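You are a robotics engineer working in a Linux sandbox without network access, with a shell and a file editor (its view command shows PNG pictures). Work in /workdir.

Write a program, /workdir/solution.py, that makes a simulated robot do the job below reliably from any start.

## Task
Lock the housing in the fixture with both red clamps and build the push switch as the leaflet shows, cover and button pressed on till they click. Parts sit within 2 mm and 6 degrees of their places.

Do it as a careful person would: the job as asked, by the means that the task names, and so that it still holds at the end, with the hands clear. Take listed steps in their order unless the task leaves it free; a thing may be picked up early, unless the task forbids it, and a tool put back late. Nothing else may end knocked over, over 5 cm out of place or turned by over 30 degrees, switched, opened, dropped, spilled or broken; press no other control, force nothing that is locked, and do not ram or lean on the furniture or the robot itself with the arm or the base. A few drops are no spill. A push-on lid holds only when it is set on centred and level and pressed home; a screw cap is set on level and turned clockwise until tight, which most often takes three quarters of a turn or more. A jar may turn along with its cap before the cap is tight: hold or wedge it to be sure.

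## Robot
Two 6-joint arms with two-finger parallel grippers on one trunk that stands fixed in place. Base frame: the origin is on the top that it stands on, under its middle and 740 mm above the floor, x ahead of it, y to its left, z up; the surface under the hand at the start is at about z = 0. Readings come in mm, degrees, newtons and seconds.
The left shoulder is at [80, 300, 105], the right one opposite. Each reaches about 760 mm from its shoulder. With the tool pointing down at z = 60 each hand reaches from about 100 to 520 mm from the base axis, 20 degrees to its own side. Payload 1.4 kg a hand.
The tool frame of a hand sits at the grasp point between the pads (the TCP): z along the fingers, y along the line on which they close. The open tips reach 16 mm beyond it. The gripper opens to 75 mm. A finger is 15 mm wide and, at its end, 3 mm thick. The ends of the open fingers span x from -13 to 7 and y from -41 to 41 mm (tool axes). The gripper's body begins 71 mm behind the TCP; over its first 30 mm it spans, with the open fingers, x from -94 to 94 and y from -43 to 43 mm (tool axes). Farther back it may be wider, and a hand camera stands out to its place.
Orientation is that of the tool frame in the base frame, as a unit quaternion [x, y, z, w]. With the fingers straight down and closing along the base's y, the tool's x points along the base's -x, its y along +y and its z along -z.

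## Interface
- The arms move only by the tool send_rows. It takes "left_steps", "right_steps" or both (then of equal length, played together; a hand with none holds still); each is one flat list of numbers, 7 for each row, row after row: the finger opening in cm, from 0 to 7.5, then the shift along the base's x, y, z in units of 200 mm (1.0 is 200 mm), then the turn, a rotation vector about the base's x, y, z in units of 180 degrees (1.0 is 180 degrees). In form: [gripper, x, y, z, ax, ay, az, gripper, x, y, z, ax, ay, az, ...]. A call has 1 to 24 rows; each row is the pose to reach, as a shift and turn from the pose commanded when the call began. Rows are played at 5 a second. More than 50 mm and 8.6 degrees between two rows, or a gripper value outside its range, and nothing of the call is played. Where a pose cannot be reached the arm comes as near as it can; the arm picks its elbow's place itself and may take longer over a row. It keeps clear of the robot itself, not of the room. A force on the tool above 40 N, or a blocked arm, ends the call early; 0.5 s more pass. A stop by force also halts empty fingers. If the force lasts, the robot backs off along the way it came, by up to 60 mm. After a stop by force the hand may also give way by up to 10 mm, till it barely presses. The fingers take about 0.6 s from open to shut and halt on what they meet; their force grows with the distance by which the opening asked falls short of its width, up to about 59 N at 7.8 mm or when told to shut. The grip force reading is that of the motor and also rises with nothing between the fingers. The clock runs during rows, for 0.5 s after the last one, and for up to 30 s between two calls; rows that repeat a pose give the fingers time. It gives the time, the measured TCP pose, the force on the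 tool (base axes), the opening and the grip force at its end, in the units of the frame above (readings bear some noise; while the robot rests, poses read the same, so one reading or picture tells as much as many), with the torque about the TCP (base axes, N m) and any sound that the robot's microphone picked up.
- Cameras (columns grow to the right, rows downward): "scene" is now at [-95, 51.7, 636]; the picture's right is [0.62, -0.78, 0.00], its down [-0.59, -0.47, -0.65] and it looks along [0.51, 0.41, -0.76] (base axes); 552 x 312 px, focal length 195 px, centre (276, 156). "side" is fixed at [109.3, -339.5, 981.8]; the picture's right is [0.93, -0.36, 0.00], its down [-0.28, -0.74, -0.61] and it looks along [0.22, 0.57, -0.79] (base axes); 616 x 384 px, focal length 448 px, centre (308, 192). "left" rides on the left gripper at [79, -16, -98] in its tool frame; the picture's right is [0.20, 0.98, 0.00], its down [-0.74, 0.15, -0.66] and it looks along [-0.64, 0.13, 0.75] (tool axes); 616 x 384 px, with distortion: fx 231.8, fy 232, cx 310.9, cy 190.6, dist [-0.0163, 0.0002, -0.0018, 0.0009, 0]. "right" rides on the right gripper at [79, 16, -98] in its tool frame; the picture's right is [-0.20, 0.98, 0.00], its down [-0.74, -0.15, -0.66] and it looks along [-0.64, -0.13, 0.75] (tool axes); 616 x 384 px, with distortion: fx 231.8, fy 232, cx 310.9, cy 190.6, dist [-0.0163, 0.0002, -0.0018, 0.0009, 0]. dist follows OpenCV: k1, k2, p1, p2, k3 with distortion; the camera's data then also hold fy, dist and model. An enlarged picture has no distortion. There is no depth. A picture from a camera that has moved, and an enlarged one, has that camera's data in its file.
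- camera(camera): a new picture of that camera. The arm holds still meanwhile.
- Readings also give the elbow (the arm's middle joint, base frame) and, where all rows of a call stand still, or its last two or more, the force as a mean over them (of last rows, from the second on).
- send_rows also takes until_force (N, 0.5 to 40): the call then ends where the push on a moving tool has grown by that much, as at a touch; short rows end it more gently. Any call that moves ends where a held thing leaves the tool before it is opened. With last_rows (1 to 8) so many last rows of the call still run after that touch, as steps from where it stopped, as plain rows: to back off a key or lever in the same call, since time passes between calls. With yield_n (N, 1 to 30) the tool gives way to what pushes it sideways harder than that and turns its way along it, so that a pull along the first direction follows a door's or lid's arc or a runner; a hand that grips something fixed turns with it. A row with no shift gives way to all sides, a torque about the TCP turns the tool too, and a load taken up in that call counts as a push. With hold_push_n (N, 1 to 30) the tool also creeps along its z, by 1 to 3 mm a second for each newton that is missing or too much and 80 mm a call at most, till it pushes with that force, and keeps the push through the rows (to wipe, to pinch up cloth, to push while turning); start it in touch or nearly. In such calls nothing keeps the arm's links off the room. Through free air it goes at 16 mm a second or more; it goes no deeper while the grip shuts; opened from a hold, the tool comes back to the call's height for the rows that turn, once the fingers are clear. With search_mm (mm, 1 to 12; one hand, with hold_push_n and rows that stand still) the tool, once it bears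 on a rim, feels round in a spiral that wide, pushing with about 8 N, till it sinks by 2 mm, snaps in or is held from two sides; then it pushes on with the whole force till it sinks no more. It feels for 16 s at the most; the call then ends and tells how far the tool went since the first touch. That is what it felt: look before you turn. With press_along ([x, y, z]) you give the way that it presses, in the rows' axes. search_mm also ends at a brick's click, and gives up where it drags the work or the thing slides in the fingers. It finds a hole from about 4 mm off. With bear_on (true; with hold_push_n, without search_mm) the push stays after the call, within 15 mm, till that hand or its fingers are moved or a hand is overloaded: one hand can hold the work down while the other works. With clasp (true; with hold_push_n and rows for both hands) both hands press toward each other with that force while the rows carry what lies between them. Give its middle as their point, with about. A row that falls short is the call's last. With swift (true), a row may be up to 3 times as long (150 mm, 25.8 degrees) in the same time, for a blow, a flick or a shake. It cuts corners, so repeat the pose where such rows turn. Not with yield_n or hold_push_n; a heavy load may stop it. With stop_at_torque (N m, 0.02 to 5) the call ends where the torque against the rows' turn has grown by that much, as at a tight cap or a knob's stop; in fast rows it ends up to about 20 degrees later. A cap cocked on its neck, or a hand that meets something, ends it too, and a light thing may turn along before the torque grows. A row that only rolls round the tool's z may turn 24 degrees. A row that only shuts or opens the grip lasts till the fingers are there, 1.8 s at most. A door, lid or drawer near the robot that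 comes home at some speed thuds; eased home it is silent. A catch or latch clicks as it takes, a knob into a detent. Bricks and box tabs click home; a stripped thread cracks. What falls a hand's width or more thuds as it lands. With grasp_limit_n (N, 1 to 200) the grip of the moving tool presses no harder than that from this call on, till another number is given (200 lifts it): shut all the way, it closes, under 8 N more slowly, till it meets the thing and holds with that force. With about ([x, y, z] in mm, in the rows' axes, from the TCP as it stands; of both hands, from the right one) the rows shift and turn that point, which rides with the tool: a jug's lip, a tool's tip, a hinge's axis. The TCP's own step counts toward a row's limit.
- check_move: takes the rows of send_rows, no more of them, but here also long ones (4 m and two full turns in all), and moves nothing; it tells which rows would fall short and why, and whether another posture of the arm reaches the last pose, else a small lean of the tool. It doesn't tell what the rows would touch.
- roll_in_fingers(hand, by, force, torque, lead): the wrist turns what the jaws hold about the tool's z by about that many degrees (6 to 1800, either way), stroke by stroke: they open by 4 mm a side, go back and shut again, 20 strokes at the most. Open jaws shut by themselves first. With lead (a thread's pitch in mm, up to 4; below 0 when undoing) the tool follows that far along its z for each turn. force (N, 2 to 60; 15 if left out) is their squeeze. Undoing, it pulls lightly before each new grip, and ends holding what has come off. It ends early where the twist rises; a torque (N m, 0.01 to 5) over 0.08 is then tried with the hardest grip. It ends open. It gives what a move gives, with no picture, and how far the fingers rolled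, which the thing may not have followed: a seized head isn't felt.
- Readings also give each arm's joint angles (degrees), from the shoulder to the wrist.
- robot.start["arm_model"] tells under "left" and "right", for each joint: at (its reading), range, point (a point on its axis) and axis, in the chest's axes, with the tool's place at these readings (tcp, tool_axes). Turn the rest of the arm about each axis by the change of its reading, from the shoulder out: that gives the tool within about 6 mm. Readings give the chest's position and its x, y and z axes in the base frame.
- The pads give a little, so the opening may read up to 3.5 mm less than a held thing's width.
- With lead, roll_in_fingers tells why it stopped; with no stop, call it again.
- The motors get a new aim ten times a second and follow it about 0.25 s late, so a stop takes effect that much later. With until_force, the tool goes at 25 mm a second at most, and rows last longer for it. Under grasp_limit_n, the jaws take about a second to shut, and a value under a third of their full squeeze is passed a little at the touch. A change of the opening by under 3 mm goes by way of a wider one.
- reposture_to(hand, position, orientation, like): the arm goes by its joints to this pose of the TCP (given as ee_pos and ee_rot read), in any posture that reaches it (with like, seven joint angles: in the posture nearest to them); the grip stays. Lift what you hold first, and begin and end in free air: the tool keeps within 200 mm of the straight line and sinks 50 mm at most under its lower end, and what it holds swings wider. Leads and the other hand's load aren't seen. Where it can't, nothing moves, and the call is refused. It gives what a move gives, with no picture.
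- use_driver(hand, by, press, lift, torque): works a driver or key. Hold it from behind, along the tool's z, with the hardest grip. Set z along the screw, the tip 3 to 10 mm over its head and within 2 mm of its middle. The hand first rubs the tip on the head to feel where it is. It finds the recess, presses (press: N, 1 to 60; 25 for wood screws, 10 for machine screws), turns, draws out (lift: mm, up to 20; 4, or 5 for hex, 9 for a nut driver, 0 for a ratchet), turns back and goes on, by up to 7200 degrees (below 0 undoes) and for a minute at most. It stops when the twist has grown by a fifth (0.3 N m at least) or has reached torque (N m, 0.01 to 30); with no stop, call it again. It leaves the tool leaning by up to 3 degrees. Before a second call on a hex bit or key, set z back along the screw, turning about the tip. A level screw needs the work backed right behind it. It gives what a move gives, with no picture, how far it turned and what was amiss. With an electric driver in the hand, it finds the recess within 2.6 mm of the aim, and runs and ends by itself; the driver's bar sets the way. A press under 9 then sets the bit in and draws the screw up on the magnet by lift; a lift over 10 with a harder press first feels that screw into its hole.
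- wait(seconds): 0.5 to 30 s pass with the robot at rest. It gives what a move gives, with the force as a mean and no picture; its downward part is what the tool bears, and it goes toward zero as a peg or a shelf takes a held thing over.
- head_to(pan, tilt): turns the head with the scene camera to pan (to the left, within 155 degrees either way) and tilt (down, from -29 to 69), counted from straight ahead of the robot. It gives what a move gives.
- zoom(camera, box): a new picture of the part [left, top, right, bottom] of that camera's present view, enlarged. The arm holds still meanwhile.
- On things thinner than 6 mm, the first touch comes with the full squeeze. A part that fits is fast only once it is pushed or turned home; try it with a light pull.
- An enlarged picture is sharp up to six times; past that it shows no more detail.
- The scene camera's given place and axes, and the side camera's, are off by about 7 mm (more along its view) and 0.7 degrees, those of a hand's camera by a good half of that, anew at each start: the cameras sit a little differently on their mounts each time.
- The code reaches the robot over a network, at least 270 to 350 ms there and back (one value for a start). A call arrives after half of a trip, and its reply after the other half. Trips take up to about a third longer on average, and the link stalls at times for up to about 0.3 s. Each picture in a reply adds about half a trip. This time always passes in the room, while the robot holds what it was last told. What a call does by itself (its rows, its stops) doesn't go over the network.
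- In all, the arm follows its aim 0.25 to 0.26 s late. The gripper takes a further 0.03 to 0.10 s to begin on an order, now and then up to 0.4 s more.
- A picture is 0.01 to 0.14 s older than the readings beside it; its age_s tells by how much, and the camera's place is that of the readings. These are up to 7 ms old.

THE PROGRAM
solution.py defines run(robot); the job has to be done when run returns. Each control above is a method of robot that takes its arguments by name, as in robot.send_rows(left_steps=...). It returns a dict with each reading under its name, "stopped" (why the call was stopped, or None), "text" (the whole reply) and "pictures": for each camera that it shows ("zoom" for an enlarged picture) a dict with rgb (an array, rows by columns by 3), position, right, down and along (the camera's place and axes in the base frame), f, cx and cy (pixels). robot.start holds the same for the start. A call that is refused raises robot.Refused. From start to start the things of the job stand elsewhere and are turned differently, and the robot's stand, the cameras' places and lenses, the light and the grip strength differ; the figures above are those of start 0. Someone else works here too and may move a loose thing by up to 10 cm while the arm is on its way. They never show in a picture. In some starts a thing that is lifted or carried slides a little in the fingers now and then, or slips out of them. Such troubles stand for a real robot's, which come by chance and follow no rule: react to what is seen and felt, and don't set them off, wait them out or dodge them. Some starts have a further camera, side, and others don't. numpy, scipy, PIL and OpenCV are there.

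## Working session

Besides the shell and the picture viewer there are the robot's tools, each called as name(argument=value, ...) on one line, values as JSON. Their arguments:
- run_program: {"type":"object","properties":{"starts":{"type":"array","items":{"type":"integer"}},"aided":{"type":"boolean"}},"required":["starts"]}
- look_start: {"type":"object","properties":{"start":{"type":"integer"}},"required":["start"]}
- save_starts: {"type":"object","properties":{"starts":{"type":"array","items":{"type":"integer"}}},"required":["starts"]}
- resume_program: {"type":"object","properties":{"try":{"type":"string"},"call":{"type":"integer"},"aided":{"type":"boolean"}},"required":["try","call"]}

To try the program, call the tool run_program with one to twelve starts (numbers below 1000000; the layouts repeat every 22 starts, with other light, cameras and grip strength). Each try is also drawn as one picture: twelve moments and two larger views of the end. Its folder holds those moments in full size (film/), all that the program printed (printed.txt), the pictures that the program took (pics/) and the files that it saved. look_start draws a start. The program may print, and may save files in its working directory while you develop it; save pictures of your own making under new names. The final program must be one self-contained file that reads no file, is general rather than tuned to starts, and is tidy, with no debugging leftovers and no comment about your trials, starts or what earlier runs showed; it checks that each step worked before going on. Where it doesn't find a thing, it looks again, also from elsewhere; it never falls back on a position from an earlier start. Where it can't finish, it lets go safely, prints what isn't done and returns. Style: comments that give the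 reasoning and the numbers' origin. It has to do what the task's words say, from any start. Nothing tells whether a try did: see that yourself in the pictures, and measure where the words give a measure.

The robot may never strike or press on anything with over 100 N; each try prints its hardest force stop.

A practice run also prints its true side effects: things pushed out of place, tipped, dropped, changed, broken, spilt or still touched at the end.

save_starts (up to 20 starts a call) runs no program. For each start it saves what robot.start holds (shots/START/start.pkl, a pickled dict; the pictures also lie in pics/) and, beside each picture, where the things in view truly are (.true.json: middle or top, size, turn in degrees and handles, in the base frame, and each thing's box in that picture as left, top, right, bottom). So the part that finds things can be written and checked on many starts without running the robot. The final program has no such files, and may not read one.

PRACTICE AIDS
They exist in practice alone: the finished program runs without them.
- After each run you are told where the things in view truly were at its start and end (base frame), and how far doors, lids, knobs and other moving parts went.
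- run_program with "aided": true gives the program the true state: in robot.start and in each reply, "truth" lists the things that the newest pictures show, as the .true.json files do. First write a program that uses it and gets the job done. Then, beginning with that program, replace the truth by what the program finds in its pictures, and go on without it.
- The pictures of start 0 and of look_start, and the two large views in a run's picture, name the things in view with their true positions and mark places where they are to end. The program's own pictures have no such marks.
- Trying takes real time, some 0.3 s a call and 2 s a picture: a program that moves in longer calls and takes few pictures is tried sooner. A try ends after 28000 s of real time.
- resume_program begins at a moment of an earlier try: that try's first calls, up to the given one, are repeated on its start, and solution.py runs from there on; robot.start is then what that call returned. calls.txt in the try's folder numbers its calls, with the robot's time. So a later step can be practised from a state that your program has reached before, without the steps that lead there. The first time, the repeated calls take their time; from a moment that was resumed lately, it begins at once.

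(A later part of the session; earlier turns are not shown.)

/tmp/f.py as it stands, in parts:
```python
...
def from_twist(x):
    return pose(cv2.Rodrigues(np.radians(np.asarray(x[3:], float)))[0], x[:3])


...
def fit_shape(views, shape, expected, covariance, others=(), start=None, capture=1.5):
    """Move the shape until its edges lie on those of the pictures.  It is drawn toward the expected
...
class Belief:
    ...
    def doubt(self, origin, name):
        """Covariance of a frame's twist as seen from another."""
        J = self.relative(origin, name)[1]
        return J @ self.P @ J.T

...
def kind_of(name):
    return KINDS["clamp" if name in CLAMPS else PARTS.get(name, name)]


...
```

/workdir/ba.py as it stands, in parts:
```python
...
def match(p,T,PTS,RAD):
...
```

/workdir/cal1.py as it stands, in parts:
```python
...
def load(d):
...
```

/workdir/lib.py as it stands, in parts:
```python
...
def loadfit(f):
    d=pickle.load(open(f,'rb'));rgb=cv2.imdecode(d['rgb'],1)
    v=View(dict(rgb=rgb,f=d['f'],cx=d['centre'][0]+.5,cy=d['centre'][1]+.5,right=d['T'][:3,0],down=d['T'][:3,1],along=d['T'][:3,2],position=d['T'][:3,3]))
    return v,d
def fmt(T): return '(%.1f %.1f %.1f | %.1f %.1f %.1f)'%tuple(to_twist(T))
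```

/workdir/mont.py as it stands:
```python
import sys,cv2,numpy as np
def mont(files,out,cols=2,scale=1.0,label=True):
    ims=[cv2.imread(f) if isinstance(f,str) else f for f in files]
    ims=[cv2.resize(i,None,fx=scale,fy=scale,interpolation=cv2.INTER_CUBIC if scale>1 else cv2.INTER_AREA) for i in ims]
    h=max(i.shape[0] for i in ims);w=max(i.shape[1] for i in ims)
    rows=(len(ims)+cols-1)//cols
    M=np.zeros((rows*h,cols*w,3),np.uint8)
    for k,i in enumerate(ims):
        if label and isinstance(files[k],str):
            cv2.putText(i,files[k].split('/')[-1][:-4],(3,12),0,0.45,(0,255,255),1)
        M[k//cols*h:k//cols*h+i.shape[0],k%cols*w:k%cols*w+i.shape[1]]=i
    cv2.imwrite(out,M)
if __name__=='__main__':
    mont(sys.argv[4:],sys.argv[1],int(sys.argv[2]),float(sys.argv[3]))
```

```bash
cd /workdir && sed -i 's/if(\$0 !~ \/^\\\[\/ || (n>=a && n<=b)) print}/if($0 ~ \/^\\[\/) on=(n>=a \&\& n<=b); if(on) print}/' tr.sh && cat tr.sh && W=200 ./tr.sh 045_start57 0 9999 "route|hints" | grep -E "cover" | head -60
```

```text
#!/bin/bash
# tr.sh RUN [from] [to] [grep -v pattern]
sed 's/np.float64//g;s/np.float32//g;s/array//g;s/  */ /g' /workdir/runs/$1*/trace.txt | awk -v a=${2:-0} -v b=${3:-9999} '{n=$0; sub(/^\[ */,"",n); n=n+0; if($0 ~ /^\[/) on=(n>=a && n<=b); if(on) print}' | grep -Ev "${4:- fit | route | settle |hints|inspect|FIND|FOUND|plates|deliver}" | cut -c1-${W:-190}
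[ 43] inspect cover [287. -78. 10.] 1 ((0.4), (0.83), (0.48), '(281.4 -94.6 17.2 | 0.4 0.6 -123.2)')
[ 43] inspect cover [ 276. -102. 9.] 1 ((0.41), (0.65), (0.03), '(283.1 -93.5 -0.1 | -0.4 -0.1 -123.2)')
[ 43] inspect cover [291. -78. 34.] 5 ((0.97), (0.92), (0.76), '(283.0 -92.2 37.1 | 84.4 -156.4 0.9)')
[ 43] inspect cover [ 276. -102. 9.] 5 ((0.54), (0.63), (0.06), '(283.2 -93.2 21.5 | 157.8 85.2 -1.3)')
[417] ADVANCE cover clock 958.3
[417] choice cover 33.7 ('left', '(-2.0 0.0 0.3 | -15.7 0.0 -179.3)', '(0.0 0.0 0.0 | 0.0 0.0 0.0)', (75.0))
[417] stroke cover inf False
[419] fit cover sup 0.78 mer 0.76 L1180 f430 off (-2.0 1.3 -3.7 | -0.0 0.0 -0.3) sig 4.0 1.3 0.5s
[423] fit cover sup 0.73 mer 0.71 L1351 f442 off (1.7 1.8 -0.4 | -0.2 -0.1 0.2) sig 1.9 0.6 0.5s
[426] fit cover sup 0.76 mer 0.75 L1359 f459 off (-0.4 0.8 -0.2 | -0.1 0.1 0.1) sig 1.1 0.4 0.4s
[429] fit cover sup 0.79 mer 0.79 L1219 f444 off (-0.3 -0.0 0.3 | 0.4 -0.2 0.1) sig 1.5 2.7 0.7s
[429] ADVANCE cover clock 996.0
[429] deliver cover inf 32.624002082906856 (260.0 -60.0 19.0 | 155.9 -90.0 -0.0)
[436] fit cover sup 0.87 mer 0.86 L1125 f433 off (-0.7 2.7 -2.4 | -1.0 0.4 0.2) sig 6.6 6.1 0.5s
[436] ADVANCE cover clock 1010.4
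[436] choice cover 33.2 ('left', '(-2.0 0.0 0.3 | -15.7 0.0 -179.3)', '(0.0 0.0 0.0 | 0.0 0.0 0.0)', (75.0))
[436] stroke cover inf False
[438] fit cover sup 0.86 mer 0.86 L1348 f500 off (-0.4 -0.3 0.1 | -0.1 -0.0 0.0) sig 1.2 0.4 0.2s
[440] fit cover sup 0.84 mer 0.83 L1354 f456 off (0.5 0.8 -0.2 | -0.3 -0.0 -0.1) sig 1.5 0.5 0.5s
[443] fit cover sup 0.79 mer 0.79 L1232 f452 off (1.0 -0.1 -0.7 | 0.3 0.1 -0.2) sig 1.5 2.7 0.6s
[443] ADVANCE cover clock 1034.2
[443] deliver cover inf 32.695336638107484 (260.0 -60.0 19.0 | 155.9 -90.0 -0.0)
[450] fit cover sup 0.87 mer 0.86 L1140 f445 off (-2.3 0.9 -1.4 | -0.3 0.2 -0.1) sig 6.5 6.1 0.5s
[450] ADVANCE cover clock 1046.0
[450] choice cover 33.2 ('left', '(-2.0 0.0 0.3 | -15.7 0.0 -179.3)', '(0.0 0.0 0.0 | 0.0 0.0 0.0)', (75.0))
[450] stroke cover inf False
[452] fit cover sup 0.86 mer 0.86 L1345 f502 off (-0.1 -0.4 -0.2 | -0.1 -0.0 0.0) sig 1.2 0.4 0.3s
[454] fit cover sup 0.83 mer 0.82 L1383 f466 off (0.1 -0.1 0.2 | -0.2 0.0 -0.1) sig 1.5 0.5 0.4s
[458] fit cover sup 0.83 mer 0.82 L1447 f476 off (0.2 0.1 -0.2 | -0.1 0.1 -0.1) sig 0.8 0.3 0.1s
[464] fit cover sup 0.79 mer 0.78 L1283 f449 off (1.4 -0.2 -1.0 | 0.3 0.4 -0.0) sig 1.5 2.7 0.6s
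[464] ADVANCE cover clock 1078.0
[464] deliver cover inf 32.71745577862996 (260.0 -60.0 19.0 | 155.9 -90.0 -0.0)
[471] fit cover sup 0.86 mer 0.85 L1128 f435 off (-0.3 2.6 -1.5 | -0.6 0.2 0.2) sig 6.5 6.1 0.4s
[471] ADVANCE cover clock 1089.8
[471] choice cover 33.2 ('left', '(-2.0 0.0 0.3 | -15.7 0.0 -179.3)', '(0.0 0.0 0.0 | 0.0 0.0 0.0)', (75.0))
[471] stroke cover inf False
[473] fit cover sup 0.86 mer 0.82 L1349 f504 off (-0.4 -2.0 -0.2 | -0.1 -0.1 -0.2) sig 1.2 0.4 0.2s
[475] fit cover sup 0.83 mer 0.83 L1408 f461 off (0.6 -0.2 0.3 | -0.0 0.0 -0.1) sig 1.5 0.5 0.3s
[477] fit cover sup 0.83 mer 0.83 L1451 f474 off (0.1 -0.0 0.1 | 0.0 0.0 -0.0) sig 0.6 0.3 0.1s
[481] fit cover sup 0.81 mer 0.80 L1233 f444 off (1.2 -0.1 -1.2 | 0.2 0.1 0.0) sig 1.5 2.7 0.5s
[481] ADVANCE cover clock 1115.0
[481] deliver cover inf 32.71537327273563 (260.0 -60.0 19.0 | 155.9 -90.0 -0.0)
[488] fit cover sup 0.87 mer 0.86 L1126 f432 off (-0.3 -0.5 -1.5 | -0.4 0.2 0.0) sig 6.4 6.1 0.6s
[488] ADVANCE cover clock 1127.3
[488] choice cover 33.2 ('left', '(-2.0 0.0 0.3 | -15.7 0.0 -179.3)', '(0.0 0.0 0.0 | 0.0 0.0 0.0)', (75.0))
[488] stroke cover inf False
[490] fit cover sup 0.85 mer 0.84 L1352 f501 off (0.2 0.7 0.3 | -0.1 -0.1 0.1) sig 1.2 0.4 0.2s
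[492] fit cover sup 0.83 mer 0.82 L1417 f469 off (0.2 -0.3 -0.2 | -0.0 0.0 -0.1) sig 1.4 0.4 0.6s
[500] fit cover sup 0.83 mer 0.81 L1443 f478 off (0.6 0.8 -0.3 | -0.1 0.1 -0.0) sig 0.8 0.3 0.1s
[508] fit cover sup 0.42 mer 0.40 L1217 f399 off (1.7 -0.0 -1.0 | -0.2 0.3 0.2) sig 1.6 2.7 0.5s
[508] ADVANCE cover clock 1170.3
[508] deliver cover inf 32.65580636100368 (260.0 -60.0 19.0 | 155.9 -90.0 -0.0)
[515] fit cover sup 0.86 mer 0.84 L1085 f421 off (9.2 -0.1 -1.3 | -0.4 0.2 0.0) sig 6.4 6.1 0.4s
[515] ADVANCE cover clock 1182.1
[515] choice cover 33.2 ('left', '(-2.0 0.0 0.3 | -15.7 0.0 -179.3)', '(0.0 0.0 0.0 | 0.0 0.0 0.0)', (75.0))
[515] stroke cover inf False
[517] fit cover sup 0.85 mer 0.84 L1330 f494 off (0.4 1.2 -0.1 | -0.3 -0.2 0.1) sig 1.6 0.5 0.4s
[519] fit cover sup 0.85 mer 0.85 L1346 f455 off (-0.2 -0.1 0.0 | -0.2 -0.0 -0.1) sig 1.5 0.5 0.6s
[522] fit cover sup 0.81 mer 0.80 L1229 f451 off (1.4 -0.1 -1.3 | 0.2 0.1 -0.1) sig 1.5 2.7 0.5s
[522] ADVANCE cover clock 1205.2
```

```bash
cd /workdir && W=200 ./tr.sh 045_start57 18 62 "hints|xxx" | head -70; python3 -c "
import json
L=json.load(open('layouts.json'))
print([t for t in L['13'] if 'cover' in t['name']])"
```

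```text
[ 27] FIND housing
[ 29] route left [-11. -16. 11. -15. -2. 86.] 1 0.3s
[ 31] fit fixture sup 0.68 mer 0.64 L1581 f232 off (4.7 -18.5 -15.7 | -5.0 -3.3 1.4) sig 35.7 5.1 2.4s
[ 31] fit left clamp sup 0.62 mer 0.62 L150 f232 off (-0.2 0.3 -0.7 | -0.1 0.0 0.4) sig 1.6 3.0 1.4s
[ 31] fit right clamp sup 0.68 mer 0.67 L280 f232 off (-0.3 0.2 -0.2 | -0.0 0.0 -0.1) sig 1.6 3.0 1.2s
[ 31] fit leaflet sup 0.85 mer 0.84 L474 f232 off (-2.9 2.8 2.0 | 0.2 0.0 -0.0) sig 3.6 1.6 0.9s
[ 31] route left [ 1. 22. -17. -10. -0. 52.] 1 0.2s
[ 33] fit fixture sup 0.38 mer 0.35 L1765 f288 off (-4.7 0.3 -4.5 | -1.4 0.1 0.2) sig 6.9 1.4 1.4s
[ 33] fit left clamp sup 0.29 mer 0.27 L394 f288 off (-0.5 -0.1 1.2 | 0.1 -0.2 3.3) sig 1.0 2.4 0.9s
[ 33] fit right clamp sup 0.00 mer 0.00 L0 f288 off (0.0 0.0 0.0 | 0.0 0.0 0.0) sig 1.1 1.0 0.2s
[ 33] route left [-25. 14. -7. -12. 1. -2.] 1 0.1s
[ 35] fit fixture sup 0.34 mer 0.26 L4313 f352 off (-12.2 -3.3 2.5 | -0.4 0.5 0.1) sig 4.5 1.1 1.0s
[ 35] fit left clamp sup 0.55 mer 0.47 L516 f352 off (-5.3 -4.3 11.4 | 0.4 1.2 2.4) sig 5.0 2.6 0.4s
[ 35] fit right clamp sup 0.67 mer 0.57 L669 f352 off (5.7 -2.6 9.7 | -0.0 -1.6 -0.1) sig 2.7 1.2 0.4s
[ 35] route left [-21. 18. -14. -10. 0. -54.] 1 0.1s
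[ 37] fit fixture sup 0.42 mer 0.39 L3600 f286 off (-0.8 -1.7 3.4 | -1.5 0.6 -0.2) sig 4.1 1.0 1.6s
[ 37] fit left clamp sup 0.54 mer 0.53 L525 f286 off (-0.1 -0.2 1.2 | -0.0 0.1 -0.7) sig 0.9 0.8 0.2s
[ 37] fit right clamp sup 0.25 mer 0.24 L451 f286 off (-0.1 -0.4 -0.4 | 0.2 -0.0 -0.1) sig 0.8 0.4 0.1s
[ 37] route left [-38. 42. -35. -11. 1. -83.] 1 0.1s
[ 39] inspect green terminal [452. 47. 12.] 1 ((0.71), (0.87), (0.55), '(450.8 65.1 19.2 | 0.3 -2.5 -176.2)')
[ 39] inspect green terminal [452. 59. 12.] 1 ((0.71), (0.87), (0.55), '(450.8 65.1 19.2 | 0.3 -2.5 -176.2)')
[ 39] route left [-61. 19. 1. -11. -2. -82.] 1 0.2s
[ 41] inspect button [224. 94. 8.] 1 ((0.76), (0.96), (1.71), '(232.0 91.1 6.3 | 0.0 0.6 -4.0)')
[ 41] route left [-68. 42. -35. -12. -0. -84.] 1 0.2s
[ 43] inspect cover [287. -78. 10.] 1 ((0.4), (0.83), (0.48), '(281.4 -94.6 17.2 | 0.4 0.6 -123.2)')
[ 43] inspect cover [ 276. -102. 9.] 1 ((0.41), (0.65), (0.03), '(283.1 -93.5 -0.1 | -0.4 -0.1 -123.2)')
[ 43] inspect cover [291. -78. 34.] 5 ((0.97), (0.92), (0.76), '(283.0 -92.2 37.1 | 84.4 -156.4 0.9)')
[ 43] inspect cover [ 276. -102. 9.] 5 ((0.54), (0.63), (0.06), '(283.2 -93.2 21.5 | 157.8 85.2 -1.3)')
[ 43] route left [-10. 35. -17. -52. 3. -85.] 1 0.4s
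[ 45] inspect lamp [661. 247. 24.] 1 ((0.61), (0.83), (1.44), '(659.2 247.9 -2.1 | -0.4 1.1 2.8)')
[ 45] inspect lamp [670. 240. 7.] 2 ((0.38), (0.73), (0.18), '(679.3 230.6 16.2 | 45.5 -98.9 -98.5)')
[ 45] inspect lamp [652. 258. 24.] 2 ((0.38), (0.73), (0.3), '(679.3 230.6 16.3 | 45.3 -99.0 -98.2)')
[ 45] route left [ 8. 35. -14. -56. 3. -85.] 1 0.1s
[ 47] inspect orange terminal [642. 431. 12.] 1 ((0.77), (0.93), (0.55), '(645.0 427.5 2.8 | -0.2 -0.4 53.6)')
[ 47] route left [-18. 3. 22. -15. -2. -79.] 2 1.0s
[ 50] inspect housing [264. 293. 7.] 1 ((0.63), (0.84), (0.57), '(261.1 276.0 2.2 | -0.8 1.0 79.5)')
[ 50] inspect housing [262. 273. 7.] 1 ((0.64), (0.84), (0.25), '(261.1 276.0 2.3 | -0.9 1.0 79.5)')
[ 50] inspect housing [277. 167. 41.] 5 ((0.19), (0.41), (0.22), '(272.8 179.4 66.0 | 44.1 81.7 -43.9)')
[ 50] inspect housing [268. 293. 41.] 5 ((0.64), (0.76), (0.08), '(263.1 283.6 20.9 | 114.5 -137.7 0.8)')
[ 50] inspect housing [262. 273. 7.] 5 ((0.64), (0.76), (0.07), '(263.1 283.6 20.9 | 114.5 -137.7 0.9)')
[ 50] FOUND housing (260.9 277.6 0.0 | -0.0 0.0 79.6)
[ 50] FIND contact unit
[ 50] route left [ 13. 27. -7. -39. 1. -84.] 2 0.2s
[ 52] inspect contact unit [525. 446. 9.] 1 ((0.62), (0.74), (0.22), '(523.0 452.8 3.1 | -0.2 -0.3 78.1)')
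[ 52] inspect contact unit [546. 449. 9.] 1 ((0.2), (0.48), (0.09), '(535.9 446.7 0.8 | -0.1 0.3 167.7)')
[ 52] inspect contact unit [513. 464. 9.] 1 ((0.62), (0.74), (0.22), '(523.0 452.8 3.1 | -0.2 -0.3 78.1)')
[ 52] inspect contact unit [522. 449. 17.] 5 ((0.43), (0.66), (0.13), '(522.1 453.5 30.2 | -113.5 139.3 -0.2)')
[ 52] inspect contact unit [540. 452. 17.] 5 ((0.31), (0.59), (0.08), '(533.0 451.2 18.7 | -72.6 -57.7 61.8)')
[ 52] FOUND contact unit (523.3 452.1 0.0 | -0.0 -0.0 78.1)
[ 52] FIND first cord grip
[ 52] route left [-61. 10. 11. -26. 0. -81.] 3 1.5s
[ 54] inspect first cord grip [260. 51. 12.] 1 ((0.58), (0.79), (1.37), '(262.8 55.0 1.3 | 0.3 0.8 65.9)')
[ 54] inspect first cord grip [305. 81. 12.] 1 None
[ 54] inspect first cord grip [258. 49. 9.] 3 ((0.41), (0.88), (0.03), '(257.6 43.7 12.4 | -51.6 80.4 51.0)')
[ 54] FOUND first cord grip (263.6 55.0 0.0 | 0.0 0.0 65.9)
[ 54] FIND second cord grip
[ 54] route left [-49. 19. -1. -24. 0. -82.] 1 0.2s
[ 56] inspect second cord grip [338. 65. 12.] 1 ((0.7), (0.81), (1.51), '(338.1 64.8 3.3 | -0.0 0.5 48.4)')
[ 56] inspect second cord grip [300. 83. 12.] 1 None
[ 56] inspect second cord grip [338. 63. 9.] 3 ((0.55), (0.81), (0.0), '(338.3 64.9 27.5 | 73.3 -163.3 0.1)')
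[ 56] FOUND second cord grip (338.2 64.3 0.0 | -0.0 0.0 48.5)
[ 56] ADVANCE housing clock 180.4
[ 56] choice housing 1.3 ('left', '(0.0 0.0 22.9 | 0.0 180.0 0.0)', '(0.0 0.0 0.0 | 0.0 0.0 0.0)', (75.0))
[ 56] route left [ 5. -12. 42. -31. 1. 74.] 3 0.9s
[ 59] fit housing sup 0.63 mer 0.58 L3593 f383 off (-7.9 -7.0 -2.2 | -0.1 -0.2 0.0) sig 4.5 1.1 0.7s
[ 60] settle (8.9 -9.9 2.1 | 0.4 1.1 -0.2) -> (1.7 -2.7 -1.8 | 0.3 0.4 0.1) in 1
[ 62] fit housing sup 0.60 mer 0.59 L3427 f349 off (-0.6 -0.2 1.0 | 0.3 0.4 -0.2) sig 2.0 0.6 3.1s
[{'name': 'switch cover', 'centre': [276.0, -102.0, 10.0], 'size': [104.0, 56.0, 19.0], 'yaw': -123.0, 'tilt': 0, 'foot_top_z': [0.0, 19.0]}]
```

```bash
cd /workdir && python3 mont.py v/a.png 2 0.65 runs/045_start57/fits/031.jpg runs/045_start57/fits/033.jpg runs/045_start57/fits/035.jpg runs/045_start57/fits/037.jpg; for r in runs/045* runs/038* runs/041*; do echo $r $(grep -E "fit fixture" $r/trace.txt | head -4 | sed 's/  */ /g' | awk '{for(i=1;i<=NF;i++) if($i=="sup") printf "%s/%s ", $(i+1), $(i+3)}'); done
```

```text
runs/045_start52 0.75/0.74 0.76/0.75 0.72/0.72 0.68/0.66
runs/045_start55 0.60/0.59 0.65/0.62 0.66/0.65 0.73/0.72
runs/045_start56 0.55/0.54 0.65/0.62 0.46/0.45 0.69/0.66
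runs/045_start57 0.68/0.64 0.38/0.35 0.34/0.26 0.42/0.39
runs/045_start58 0.65/0.65 0.64/0.62 0.70/0.70 0.70/0.70
runs/045_start59 0.63/0.62 0.70/0.69 0.73/0.72 0.75/0.75
runs/045_start61 0.66/0.65 0.73/0.71 0.66/0.65 0.74/0.73
runs/045_start63 0.62/0.62 0.67/0.65 0.71/0.69 0.74/0.73
runs/038_start44 0.63/0.62 0.64/0.63 0.69/0.67 0.75/0.75
runs/038_start46 0.57/0.56 0.70/0.70 0.63/0.62 0.68/0.68
runs/038_start47 0.69/0.66 0.63/0.60 0.62/0.59 0.75/0.74
runs/038_start48 0.66/0.65 0.67/0.65 0.78/0.74 0.75/0.75
runs/038_start49 0.62/0.60 0.62/0.62 0.65/0.63 0.68/0.67
runs/038_start50 0.65/0.65 0.53/0.51 0.77/0.71 0.72/0.72
runs/038_start51 0.57/0.56 0.63/0.61 0.66/0.66 0.70/0.69
runs/038_start53 0.60/0.59 0.53/0.51 0.71/0.60 0.73/0.73
runs/041_start46 0.57/0.56 0.70/0.69 0.63/0.61 0.68/0.68
runs/041_start50 0.65/0.65 0.77/0.77 0.76/0.74 0.73/0.73
```

View /workdir/v/a.png

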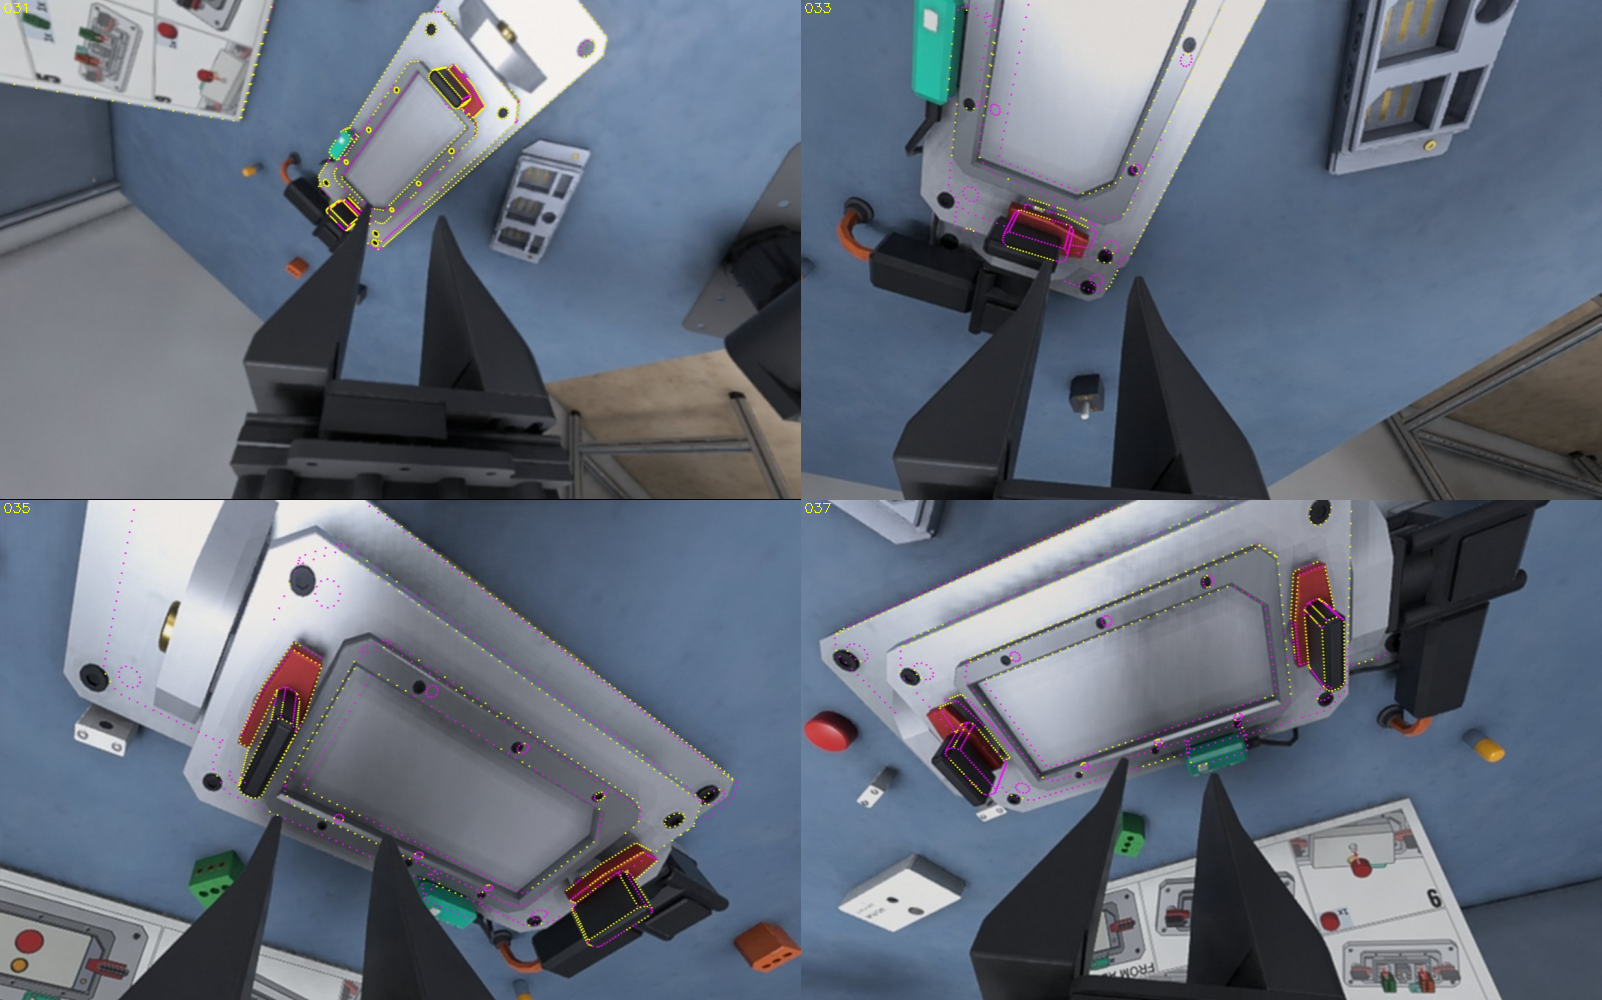

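```bash
cd /workdir && cat > h1.py <<'E'
from lib import *
import re
rng=np.random.default_rng(0)
def hop(v,kind,E,doubt,others,best,rounds=4,n=6,cap=None,good=0.58):
    L=np.linalg.cholesky(doubt);cnt=0
    for r in range(rounds):
        if best.merit>good: break
        fits=[fit_shape([v],kind.shape,E,doubt,others,(best.T if k%2 else E)@from_twist(L@rng.normal(0,1 if k%2 else 1.5,6)),cap or kind.grain) for k in range(n)];cnt+=n
        best=max([best]+fits,key=lambda f:f.merit)
    return best,cnt
for run in sorted(glob.glob('runs/045*')):
    seen=set()
    for l in open(run+'/trace.txt'):
        m=re.match(r'\[ *(\d+)\]\s+fit (.*) sup ([\d.]+) mer ([-\d.]+) L(\d+)',l)
        if m and float(m[4])<0.45 and int(m[5])>200 and (m[1],m[2]) not in seen:
            seen.add((m[1],m[2]))
            f=f'{run}/fits/{int(m[1]):03d}_{m[2].split()[0]}.pkl'
            try: v,d=loadfit(f)
            except Exception: continue
            kind=kind_of(d['name']);doubt=d['doubt']+FIT_FLOOR;t=time.time()
            b0=fit_shape([v],kind.shape,d['E'],doubt,d['others'],d['fit'],0.5)
            b,c=hop(v,kind,d['E'],doubt,d['others'],b0)
            print(run[-7:],m[1],m[2],m[3],m[4],'->',round(b.support,2),round(b.merit,2),fmt(inv(d['E'])@b.T),'sig',np.round(np.sqrt(np.trace(doubt[:3,:3])),1),c,round(time.time()-t,1),flush=True)
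E
timeout 550 python3 h1.py
```

```text
start52 258 housing 0.47 0.43 -> 0.47 0.44 (-0.7 -0.4 0.1 | 0.1 0.0 -0.4) sig 0.5 24 4.0
start52 343 fixture 0.51 0.37 -> 0.63 0.6 (-0.4 1.2 -0.1 | -0.2 -0.0 0.1) sig 0.9 6 1.0
start52 395 housing 0.51 0.43 -> 0.51 0.43 (0.3 0.0 -1.1 | 0.9 0.4 0.2) sig 0.6 24 3.8
start52 406 lamp 0.37 0.36 -> 0.41 0.41 (1.5 0.1 -2.0 | 0.2 0.1 -0.0) sig 4.2 24 1.8
start52 408 lamp 0.41 0.40 -> 0.5 0.5 (0.3 -0.6 -1.2 | -0.2 -0.1 0.6) sig 1.9 24 1.5
start52 411 lamp 0.44 0.43 -> 0.5 0.5 (0.6 -0.7 -0.5 | -0.2 -0.2 0.7) sig 1.9 24 1.6
start52 413 lamp 0.45 0.44 -> 0.45 0.45 (-0.5 0.4 -0.3 | 0.2 -0.0 0.2) sig 2.0 24 1.8
start52 415 lamp 0.43 0.41 -> 0.43 0.41 (-1.0 0.3 0.0 | 0.3 -0.0 0.0) sig 1.5 24 1.4
start52 418 lamp 0.44 0.44 -> 0.44 0.44 (0.2 -0.7 0.0 | -0.9 -0.4 0.1) sig 1.8 24 1.7
start55 60 housing 0.14 0.14 -> 0.2 0.17 (-2.4 2.7 5.7 | 0.8 1.3 -0.2) sig 4.5 24 2.7
start55 76 housing 0.24 0.22 -> 0.54 0.45 (-7.5 1.9 3.1 | 0.2 -0.0 -0.1) sig 2.5 24 2.3
start56 36 left clamp 0.47 0.44 -> 0.49 0.45 (0.2 0.6 -1.3 | -0.1 0.3 0.1) sig 0.9 24 1.6
start56 36 right clamp 0.25 0.24 -> 0.71 0.62 (1.1 -0.2 -0.8 | 0.2 1.0 0.0) sig 0.9 6 0.4
start56 61 housing 0.43 0.40 -> 0.44 0.4 (0.5 2.2 -3.0 | 2.1 -0.6 -0.5) sig 4.7 24 2.8
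start56 65 housing 0.40 0.40 -> 0.41 0.4 (0.6 -0.1 1.2 | 0.2 -0.5 -0.2) sig 1.9 24 2.6
start56 68 housing 0.38 0.37 -> 0.38 0.37 (0.1 0.1 0.1 | -0.1 0.2 -0.4) sig 1.0 24 2.7
start56 144 orange terminal 0.21 0.19 -> 0.7 0.56 (-3.6 1.8 3.7 | 0.6 -0.0 0.3) sig 1.9 24 1.6
start56 161 orange terminal 0.01 0.01 -> 0.01 0.01 (-0.2 0.8 1.6 | 0.1 -0.1 0.1) sig 3.4 24 2.0
start56 169 orange terminal 0.00 0.00 -> 0.1 0.03 (0.1 -6.9 -5.7 | -0.1 0.1 -0.0) sig 3.4 24 1.8
start56 263 housing 0.45 0.43 -> 0.45 0.44 (-0.2 0.1 0.1 | 0.1 0.0 -0.2) sig 0.4 24 3.1
start56 269 housing 0.43 0.41 -> 0.46 0.44 (0.3 0.3 -0.7 | 0.3 0.1 0.1) sig 0.5 24 2.9
start56 273 housing 0.42 0.41 -> 0.43 0.42 (-0.2 -0.1 0.2 | 0.1 0.1 0.0) sig 0.5 24 2.7
start56 294 housing 0.44 0.37 -> 0.46 0.4 (-0.1 0.4 -0.3 | -0.3 0.8 0.4) sig 0.5 24 3.2
start56 298 housing 0.47 0.42 -> 0.47 0.42 (-0.2 0.2 -0.3 | -0.2 0.5 0.2) sig 0.5 24 2.7
start56 301 housing 0.45 0.38 -> 0.45 0.38 (-0.2 0.5 -0.5 | -0.1 0.6 0.3) sig 0.5 24 3.2
start56 304 housing 0.45 0.38 -> 0.47 0.41 (-0.3 0.3 -0.3 | -0.2 0.6 0.3) sig 0.5 24 3.4
start56 306 housing 0.42 0.39 -> 0.43 0.4 (-0.1 0.2 -0.7 | -0.2 0.4 0.1) sig 0.5 24 3.4
start56 310 housing 0.52 0.43 -> 0.53 0.43 (-0.1 0.6 -0.6 | 0.8 0.2 0.3) sig 0.5 24 3.1
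start56 316 lamp 0.24 0.21 -> 0.24 0.21 (-6.1 0.3 3.8 | -0.2 0.4 0.2) sig 3.7 24 1.4
start56 348 housing 0.42 0.41 -> 0.45 0.42 (0.1 0.6 0.3 | -0.1 -0.2 0.2) sig 0.5 24 2.8
start56 350 housing 0.37 0.36 -> 0.45 0.42 (0.1 0.7 0.2 | -0.1 -0.1 0.1) sig 0.4 24 2.8
start56 352 housing 0.45 0.43 -> 0.45 0.43 (0.0 0.6 0.0 | -0.0 -0.2 0.1) sig 0.4 24 2.8
start56 357 housing 0.40 0.38 -> 0.46 0.43 (0.0 0.7 0.1 | -0.1 -0.2 0.1) sig 0.5 24 3.2
start56 374 housing 0.42 0.40 -> 0.44 0.42 (-0.5 0.3 0.2 | -0.2 0.4 -0.1) sig 0.7 24 3.0
start57 33 fixture 0.38 0.35 -> 0.68 0.61 (0.7 7.4 16.5 | 0.4 0.6 0.1) sig 6.9 18 1.9
start57 33 left clamp 0.29 0.27 -> 0.32 0.27 (-0.9 0.2 1.3 | -0.1 -0.3 -4.2) sig 1.0 24 1.1
start57 35 fixture 0.34 0.26 -> 0.61 0.4 (-0.8 -3.9 13.8 | 0.9 -1.2 -0.0) sig 4.5 24 3.8
start57 37 fixture 0.42 0.39 -> 0.7 0.61 (2.4 -1.1 10.9 | 0.2 -0.7 -0.4) sig 4.1 6 0.8
start57 37 right clamp 0.25 0.24 -> 0.25 0.24 (-0.1 -0.4 -0.4 | 0.2 -0.0 -0.1) sig 0.9 24 1.3
start57 86 left clamp 0.35 0.34 -> 0.61 0.54 (4.6 6.7 2.3 | 0.5 -0.3 -1.9) sig 3.8 24 1.5
start57 89 left clamp 0.29 0.26 -> 0.6 0.54 (2.1 5.8 5.1 | 0.3 -0.3 -1.6) sig 3.8 24 1.4
start57 176 orange terminal 0.03 0.02 -> 0.03 0.03 (-0.2 0.2 -1.3 | 0.3 -0.1 -0.1) sig 4.0 24 1.2
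start57 182 orange terminal 0.24 0.08 -> 0.72 0.47 (-19.6 5.2 -8.6 | 1.8 2.3 -0.7) sig 4.5 24 1.2
start57 196 orange terminal 0.13 0.11 -> 0.75 0.67 (-7.8 7.6 -4.4 | 1.3 0.8 0.3) sig 4.0 24 1.4
start57 251 housing 0.51 0.43 -> 0.51 0.43 (0.1 -0.6 0.9 | -0.6 0.6 0.1) sig 0.6 24 2.6
start57 290 housing 0.40 0.37 -> 0.53 0.47 (0.2 -0.6 -0.4 | -0.4 0.5 -0.2) sig 0.5 24 3.5
start57 294 housing 0.46 0.43 -> 0.48 0.44 (-0.4 -0.3 -0.2 | -0.1 0.3 -0.3) sig 0.5 24 3.3
start57 306 fixture 0.36 0.34 -> 0.63 0.61 (0.7 3.5 0.7 | -0.0 -0.2 0.1) sig 3.6 6 0.9
start57 306 housing 0.45 0.44 -> 0.51 0.49 (-0.1 3.4 0.9 | 0.1 -1.0 -0.6) sig 3.4 24 2.8
start57 312 housing 0.43 0.40 -> 0.45 0.42 (-0.7 -0.1 0.3 | 0.1 -0.4 -0.4) sig 0.5 24 3.0
start57 319 housing 0.43 0.40 -> 0.47 0.44 (-0.6 0.2 0.1 | 0.1 -0.3 -0.4) sig 0.5 24 2.9
start57 321 housing 0.44 0.40 -> 0.45 0.4 (-0.5 -0.4 0.0 | -0.1 0.3 -0.5) sig 0.5 24 3.3
start57 325 housing 0.44 0.40 -> 0.45 0.41 (-0.4 -0.4 0.1 | -0.1 0.3 -0.2) sig 0.5 24 4.1
start57 327 housing 0.44 0.37 -> 0.5 0.42 (-0.7 0.4 0.5 | 0.2 -0.6 -0.5) sig 0.5 24 3.2
start57 331 housing 0.41 0.39 -> 0.47 0.45 (-0.4 0.2 0.5 | -0.2 -0.2 -0.1) sig 0.5 24 2.7
start57 345 housing 0.45 0.40 -> 0.48 0.45 (-0.2 0.7 -0.8 | 0.2 0.1 -0.0) sig 0.6 24 2.8
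start57 347 housing 0.40 0.36 -> 0.4 0.37 (-0.3 0.1 0.1 | 0.1 0.5 0.1) sig 0.5 24 3.3
start57 349 housing 0.41 0.39 -> 0.42 0.39 (-0.2 -0.2 0.1 | -0.4 0.2 -0.1) sig 0.5 24 3.5
start57 353 housing 0.40 0.37 -> 0.41 0.39 (0.3 -0.1 0.6 | -0.1 0.3 0.1) sig 0.5 24 3.7
start57 355 lamp 0.40 0.39 -> 0.4 0.38 (3.8 0.2 -1.2 | 0.9 0.1 3.4) sig 4.2 24 1.4
start57 366 lamp 0.14 0.10 -> 0.38 0.29 (6.3 -2.6 -6.3 | 0.6 0.8 1.6) sig 3.4 24 1.9
start57 387 lamp 0.44 0.42 -> 0.45 0.43 (1.4 -4.9 -0.1 | 0.6 0.2 -11.4) sig 6.8 24 1.4
start57 404 housing 0.42 0.41 -> 0.43 0.42 (0.1 -0.2 0.7 | 0.2 0.1 -0.2) sig 0.5 24 4.1
start57 406 housing 0.42 0.40 -> 0.43 0.41 (0.2 -0.2 0.7 | 0.1 0.0 -0.1) sig 0.5 24 4.0
start57 409 housing 0.41 0.40 -> 0.42 0.41 (0.2 -0.1 0.5 | 0.1 0.1 -0.1) sig 0.4 24 3.4
start57 411 housing 0.42 0.40 -> 0.43 0.41 (0.1 -0.1 0.6 | 0.1 0.0 -0.1) sig 0.4 24 3.7
start57 413 housing 0.40 0.38 -> 0.4 0.38 (0.4 -0.4 0.4 | 0.2 0.1 -0.1) sig 0.5 24 3.4
start57 417 housing 0.41 0.39 -> 0.46 0.43 (0.3 -0.2 0.8 | -0.3 0.2 -0.1) sig 0.5 24 3.2
start57 508 cover 0.42 0.40 -> 0.42 0.41 (1.7 -0.0 -1.1 | -0.3 0.4 0.2) sig 1.6 24 1.4
start57 593 cover 0.12 0.12 -> 0.3 0.29 (3.1 0.3 0.8 | 2.7 0.3 0.0) sig 13.4 24 1.3
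start57 602 cover 0.36 0.33 -> 0.36 0.33 (14.5 -2.1 -1.2 | 0.1 0.2 0.2) sig 6.6 24 0.9
start57 644 housing 0.42 0.39 -> 0.42 0.4 (0.3 -0.3 0.6 | 0.1 0.4 0.0) sig 0.6 24 2.7
start57 649 housing 0.40 0.39 -> 0.42 0.41 (-0.2 0.1 -0.2 | -0.0 -0.1 0.1) sig 0.6 24 3.3
start57 651 housing 0.43 0.43 -> 0.43 0.43 (-0.0 0.0 -0.2 | -0.0 -0.1 0.1) sig 0.5 24 2.9
start57 659 housing 0.34 0.32 -> 0.38 0.34 (1.0 -0.3 -0.1 | 0.1 0.4 -0.0) sig 0.6 24 3.3
start59 214 housing 0.39 0.36 -> 0.5 0.45 (0.4 -0.8 0.5 | 0.8 0.3 -0.1) sig 0.6 24 3.7
start59 217 housing 0.41 0.39 -> 0.47 0.46 (0.1 -0.1 0.4 | -0.0 0.2 0.0) sig 0.5 24 3.8
start59 221 housing 0.41 0.40 -> 0.45 0.42 (0.1 -0.6 -0.2 | 0.2 0.2 -0.1) sig 0.5 24 3.9
start59 223 housing 0.40 0.36 -> 0.45 0.41 (0.0 -0.7 -0.5 | 0.1 0.3 -0.1) sig 0.5 24 4.0
start59 276 housing 0.55 0.42 -> 0.53 0.49 (-0.2 0.3 -0.3 | -0.2 0.7 0.1) sig 0.5 24 3.8
start59 279 housing 0.40 0.35 -> 0.49 0.42 (-0.2 -0.6 1.0 | 0.7 0.1 -0.1) sig 0.5 24 3.7
start59 281 housing 0.47 0.39 -> 0.49 0.39 (-0.1 -0.5 1.1 | 0.6 -0.0 -0.3) sig 0.4 24 3.3
start59 287 housing 0.50 0.44 -> 0.5 0.44 (-0.1 -0.4 1.0 | 0.6 0.1 -0.1) sig 0.5 24 3.5
start61 266 housing 0.46 0.43 -> 0.46 0.43 (-0.1 -0.2 -0.3 | -0.1 0.5 -0.2) sig 0.5 24 4.1
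start61 293 housing 0.44 0.43 -> 0.44 0.43 (0.1 -0.1 0.1 | 0.1 0.3 -0.0) sig 0.5 24 3.5
start61 318 housing 0.49 0.44 -> 0.49 0.44 (0.2 -1.0 0.9 | 0.1 0.2 -0.1) sig 0.5 24 3.4
start61 329 housing 0.46 0.41 -> 0.48 0.43 (0.1 -0.9 0.8 | -0.0 0.1 -0.1) sig 0.5 24 3.0
start61 405 fixture 0.46 0.44 -> 0.46 0.44 (0.5 -0.5 -1.4 | 0.1 -0.2 0.2) sig 1.6 24 4.1
start63 198 orange terminal 0.00 -0.00 -> 0.0 -0.0 (0.0 0.0 0.0 | 0.0 -0.0 0.0) sig 4.7 24 1.4
start63 216 orange terminal 0.08 0.08 -> 0.13 0.12 (0.2 3.1 -1.1 | 0.2 -0.0 -0.6) sig 3.8 24 1.3
start63 291 housing 0.47 0.41 -> 0.48 0.44 (0.1 -0.0 -0.5 | 0.2 0.0 0.8) sig 0.6 24 2.9
start63 295 housing 0.46 0.43 -> 0.46 0.43 (0.1 -0.0 0.1 | 0.3 0.2 0.6) sig 0.5 24 2.5
start63 301 housing 0.46 0.41 -> 0.49 0.43 (0.1 -0.2 -0.4 | 0.2 -0.1 0.8) sig 0.5 24 2.8
start63 303 housing 0.48 0.44 -> 0.49 0.45 (0.1 -0.1 -0.2 | 0.2 0.0 0.6) sig 0.4 24 2.8
start63 309 housing 0.47 0.44 -> 0.47 0.45 (-0.2 0.1 -0.4 | 0.2 -0.5 -0.0) sig 0.5 24 3.1
start63 326 housing 0.44 0.41 -> 0.44 0.42 (-0.5 -0.1 0.5 | 0.2 0.1 -0.1) sig 0.5 24 3.5
start63 329 housing 0.44 0.41 -> 0.45 0.42 (-0.5 -0.2 0.5 | 0.3 0.1 -0.0) sig 0.5 24 3.9
start63 332 housing 0.44 0.42 -> 0.44 0.42 (-0.5 0.0 0.4 | 0.1 0.0 -0.3) sig 0.5 24 3.0
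start63 334 housing 0.42 0.39 -> 0.42 0.4 (-0.4 -0.3 -0.0 | -0.1 0.1 0.0) sig 0.5 24 3.5
start63 338 housing 0.44 0.41 -> 0.5 0.46 (-0.4 -0.1 0.9 | -0.2 0.1 0.3) sig 0.5 24 3.7
start63 386 housing 0.43 0.41 -> 0.46 0.44 (0.2 0.3 -0.0 | 0.0 -0.1 0.3) sig 0.5 24 2.9
start63 401 housing 0.42 0.39 -> 0.43 0.41 (-0.3 -0.1 0.0 | 0.3 0.2 0.3) sig 0.5 24 3.5
```

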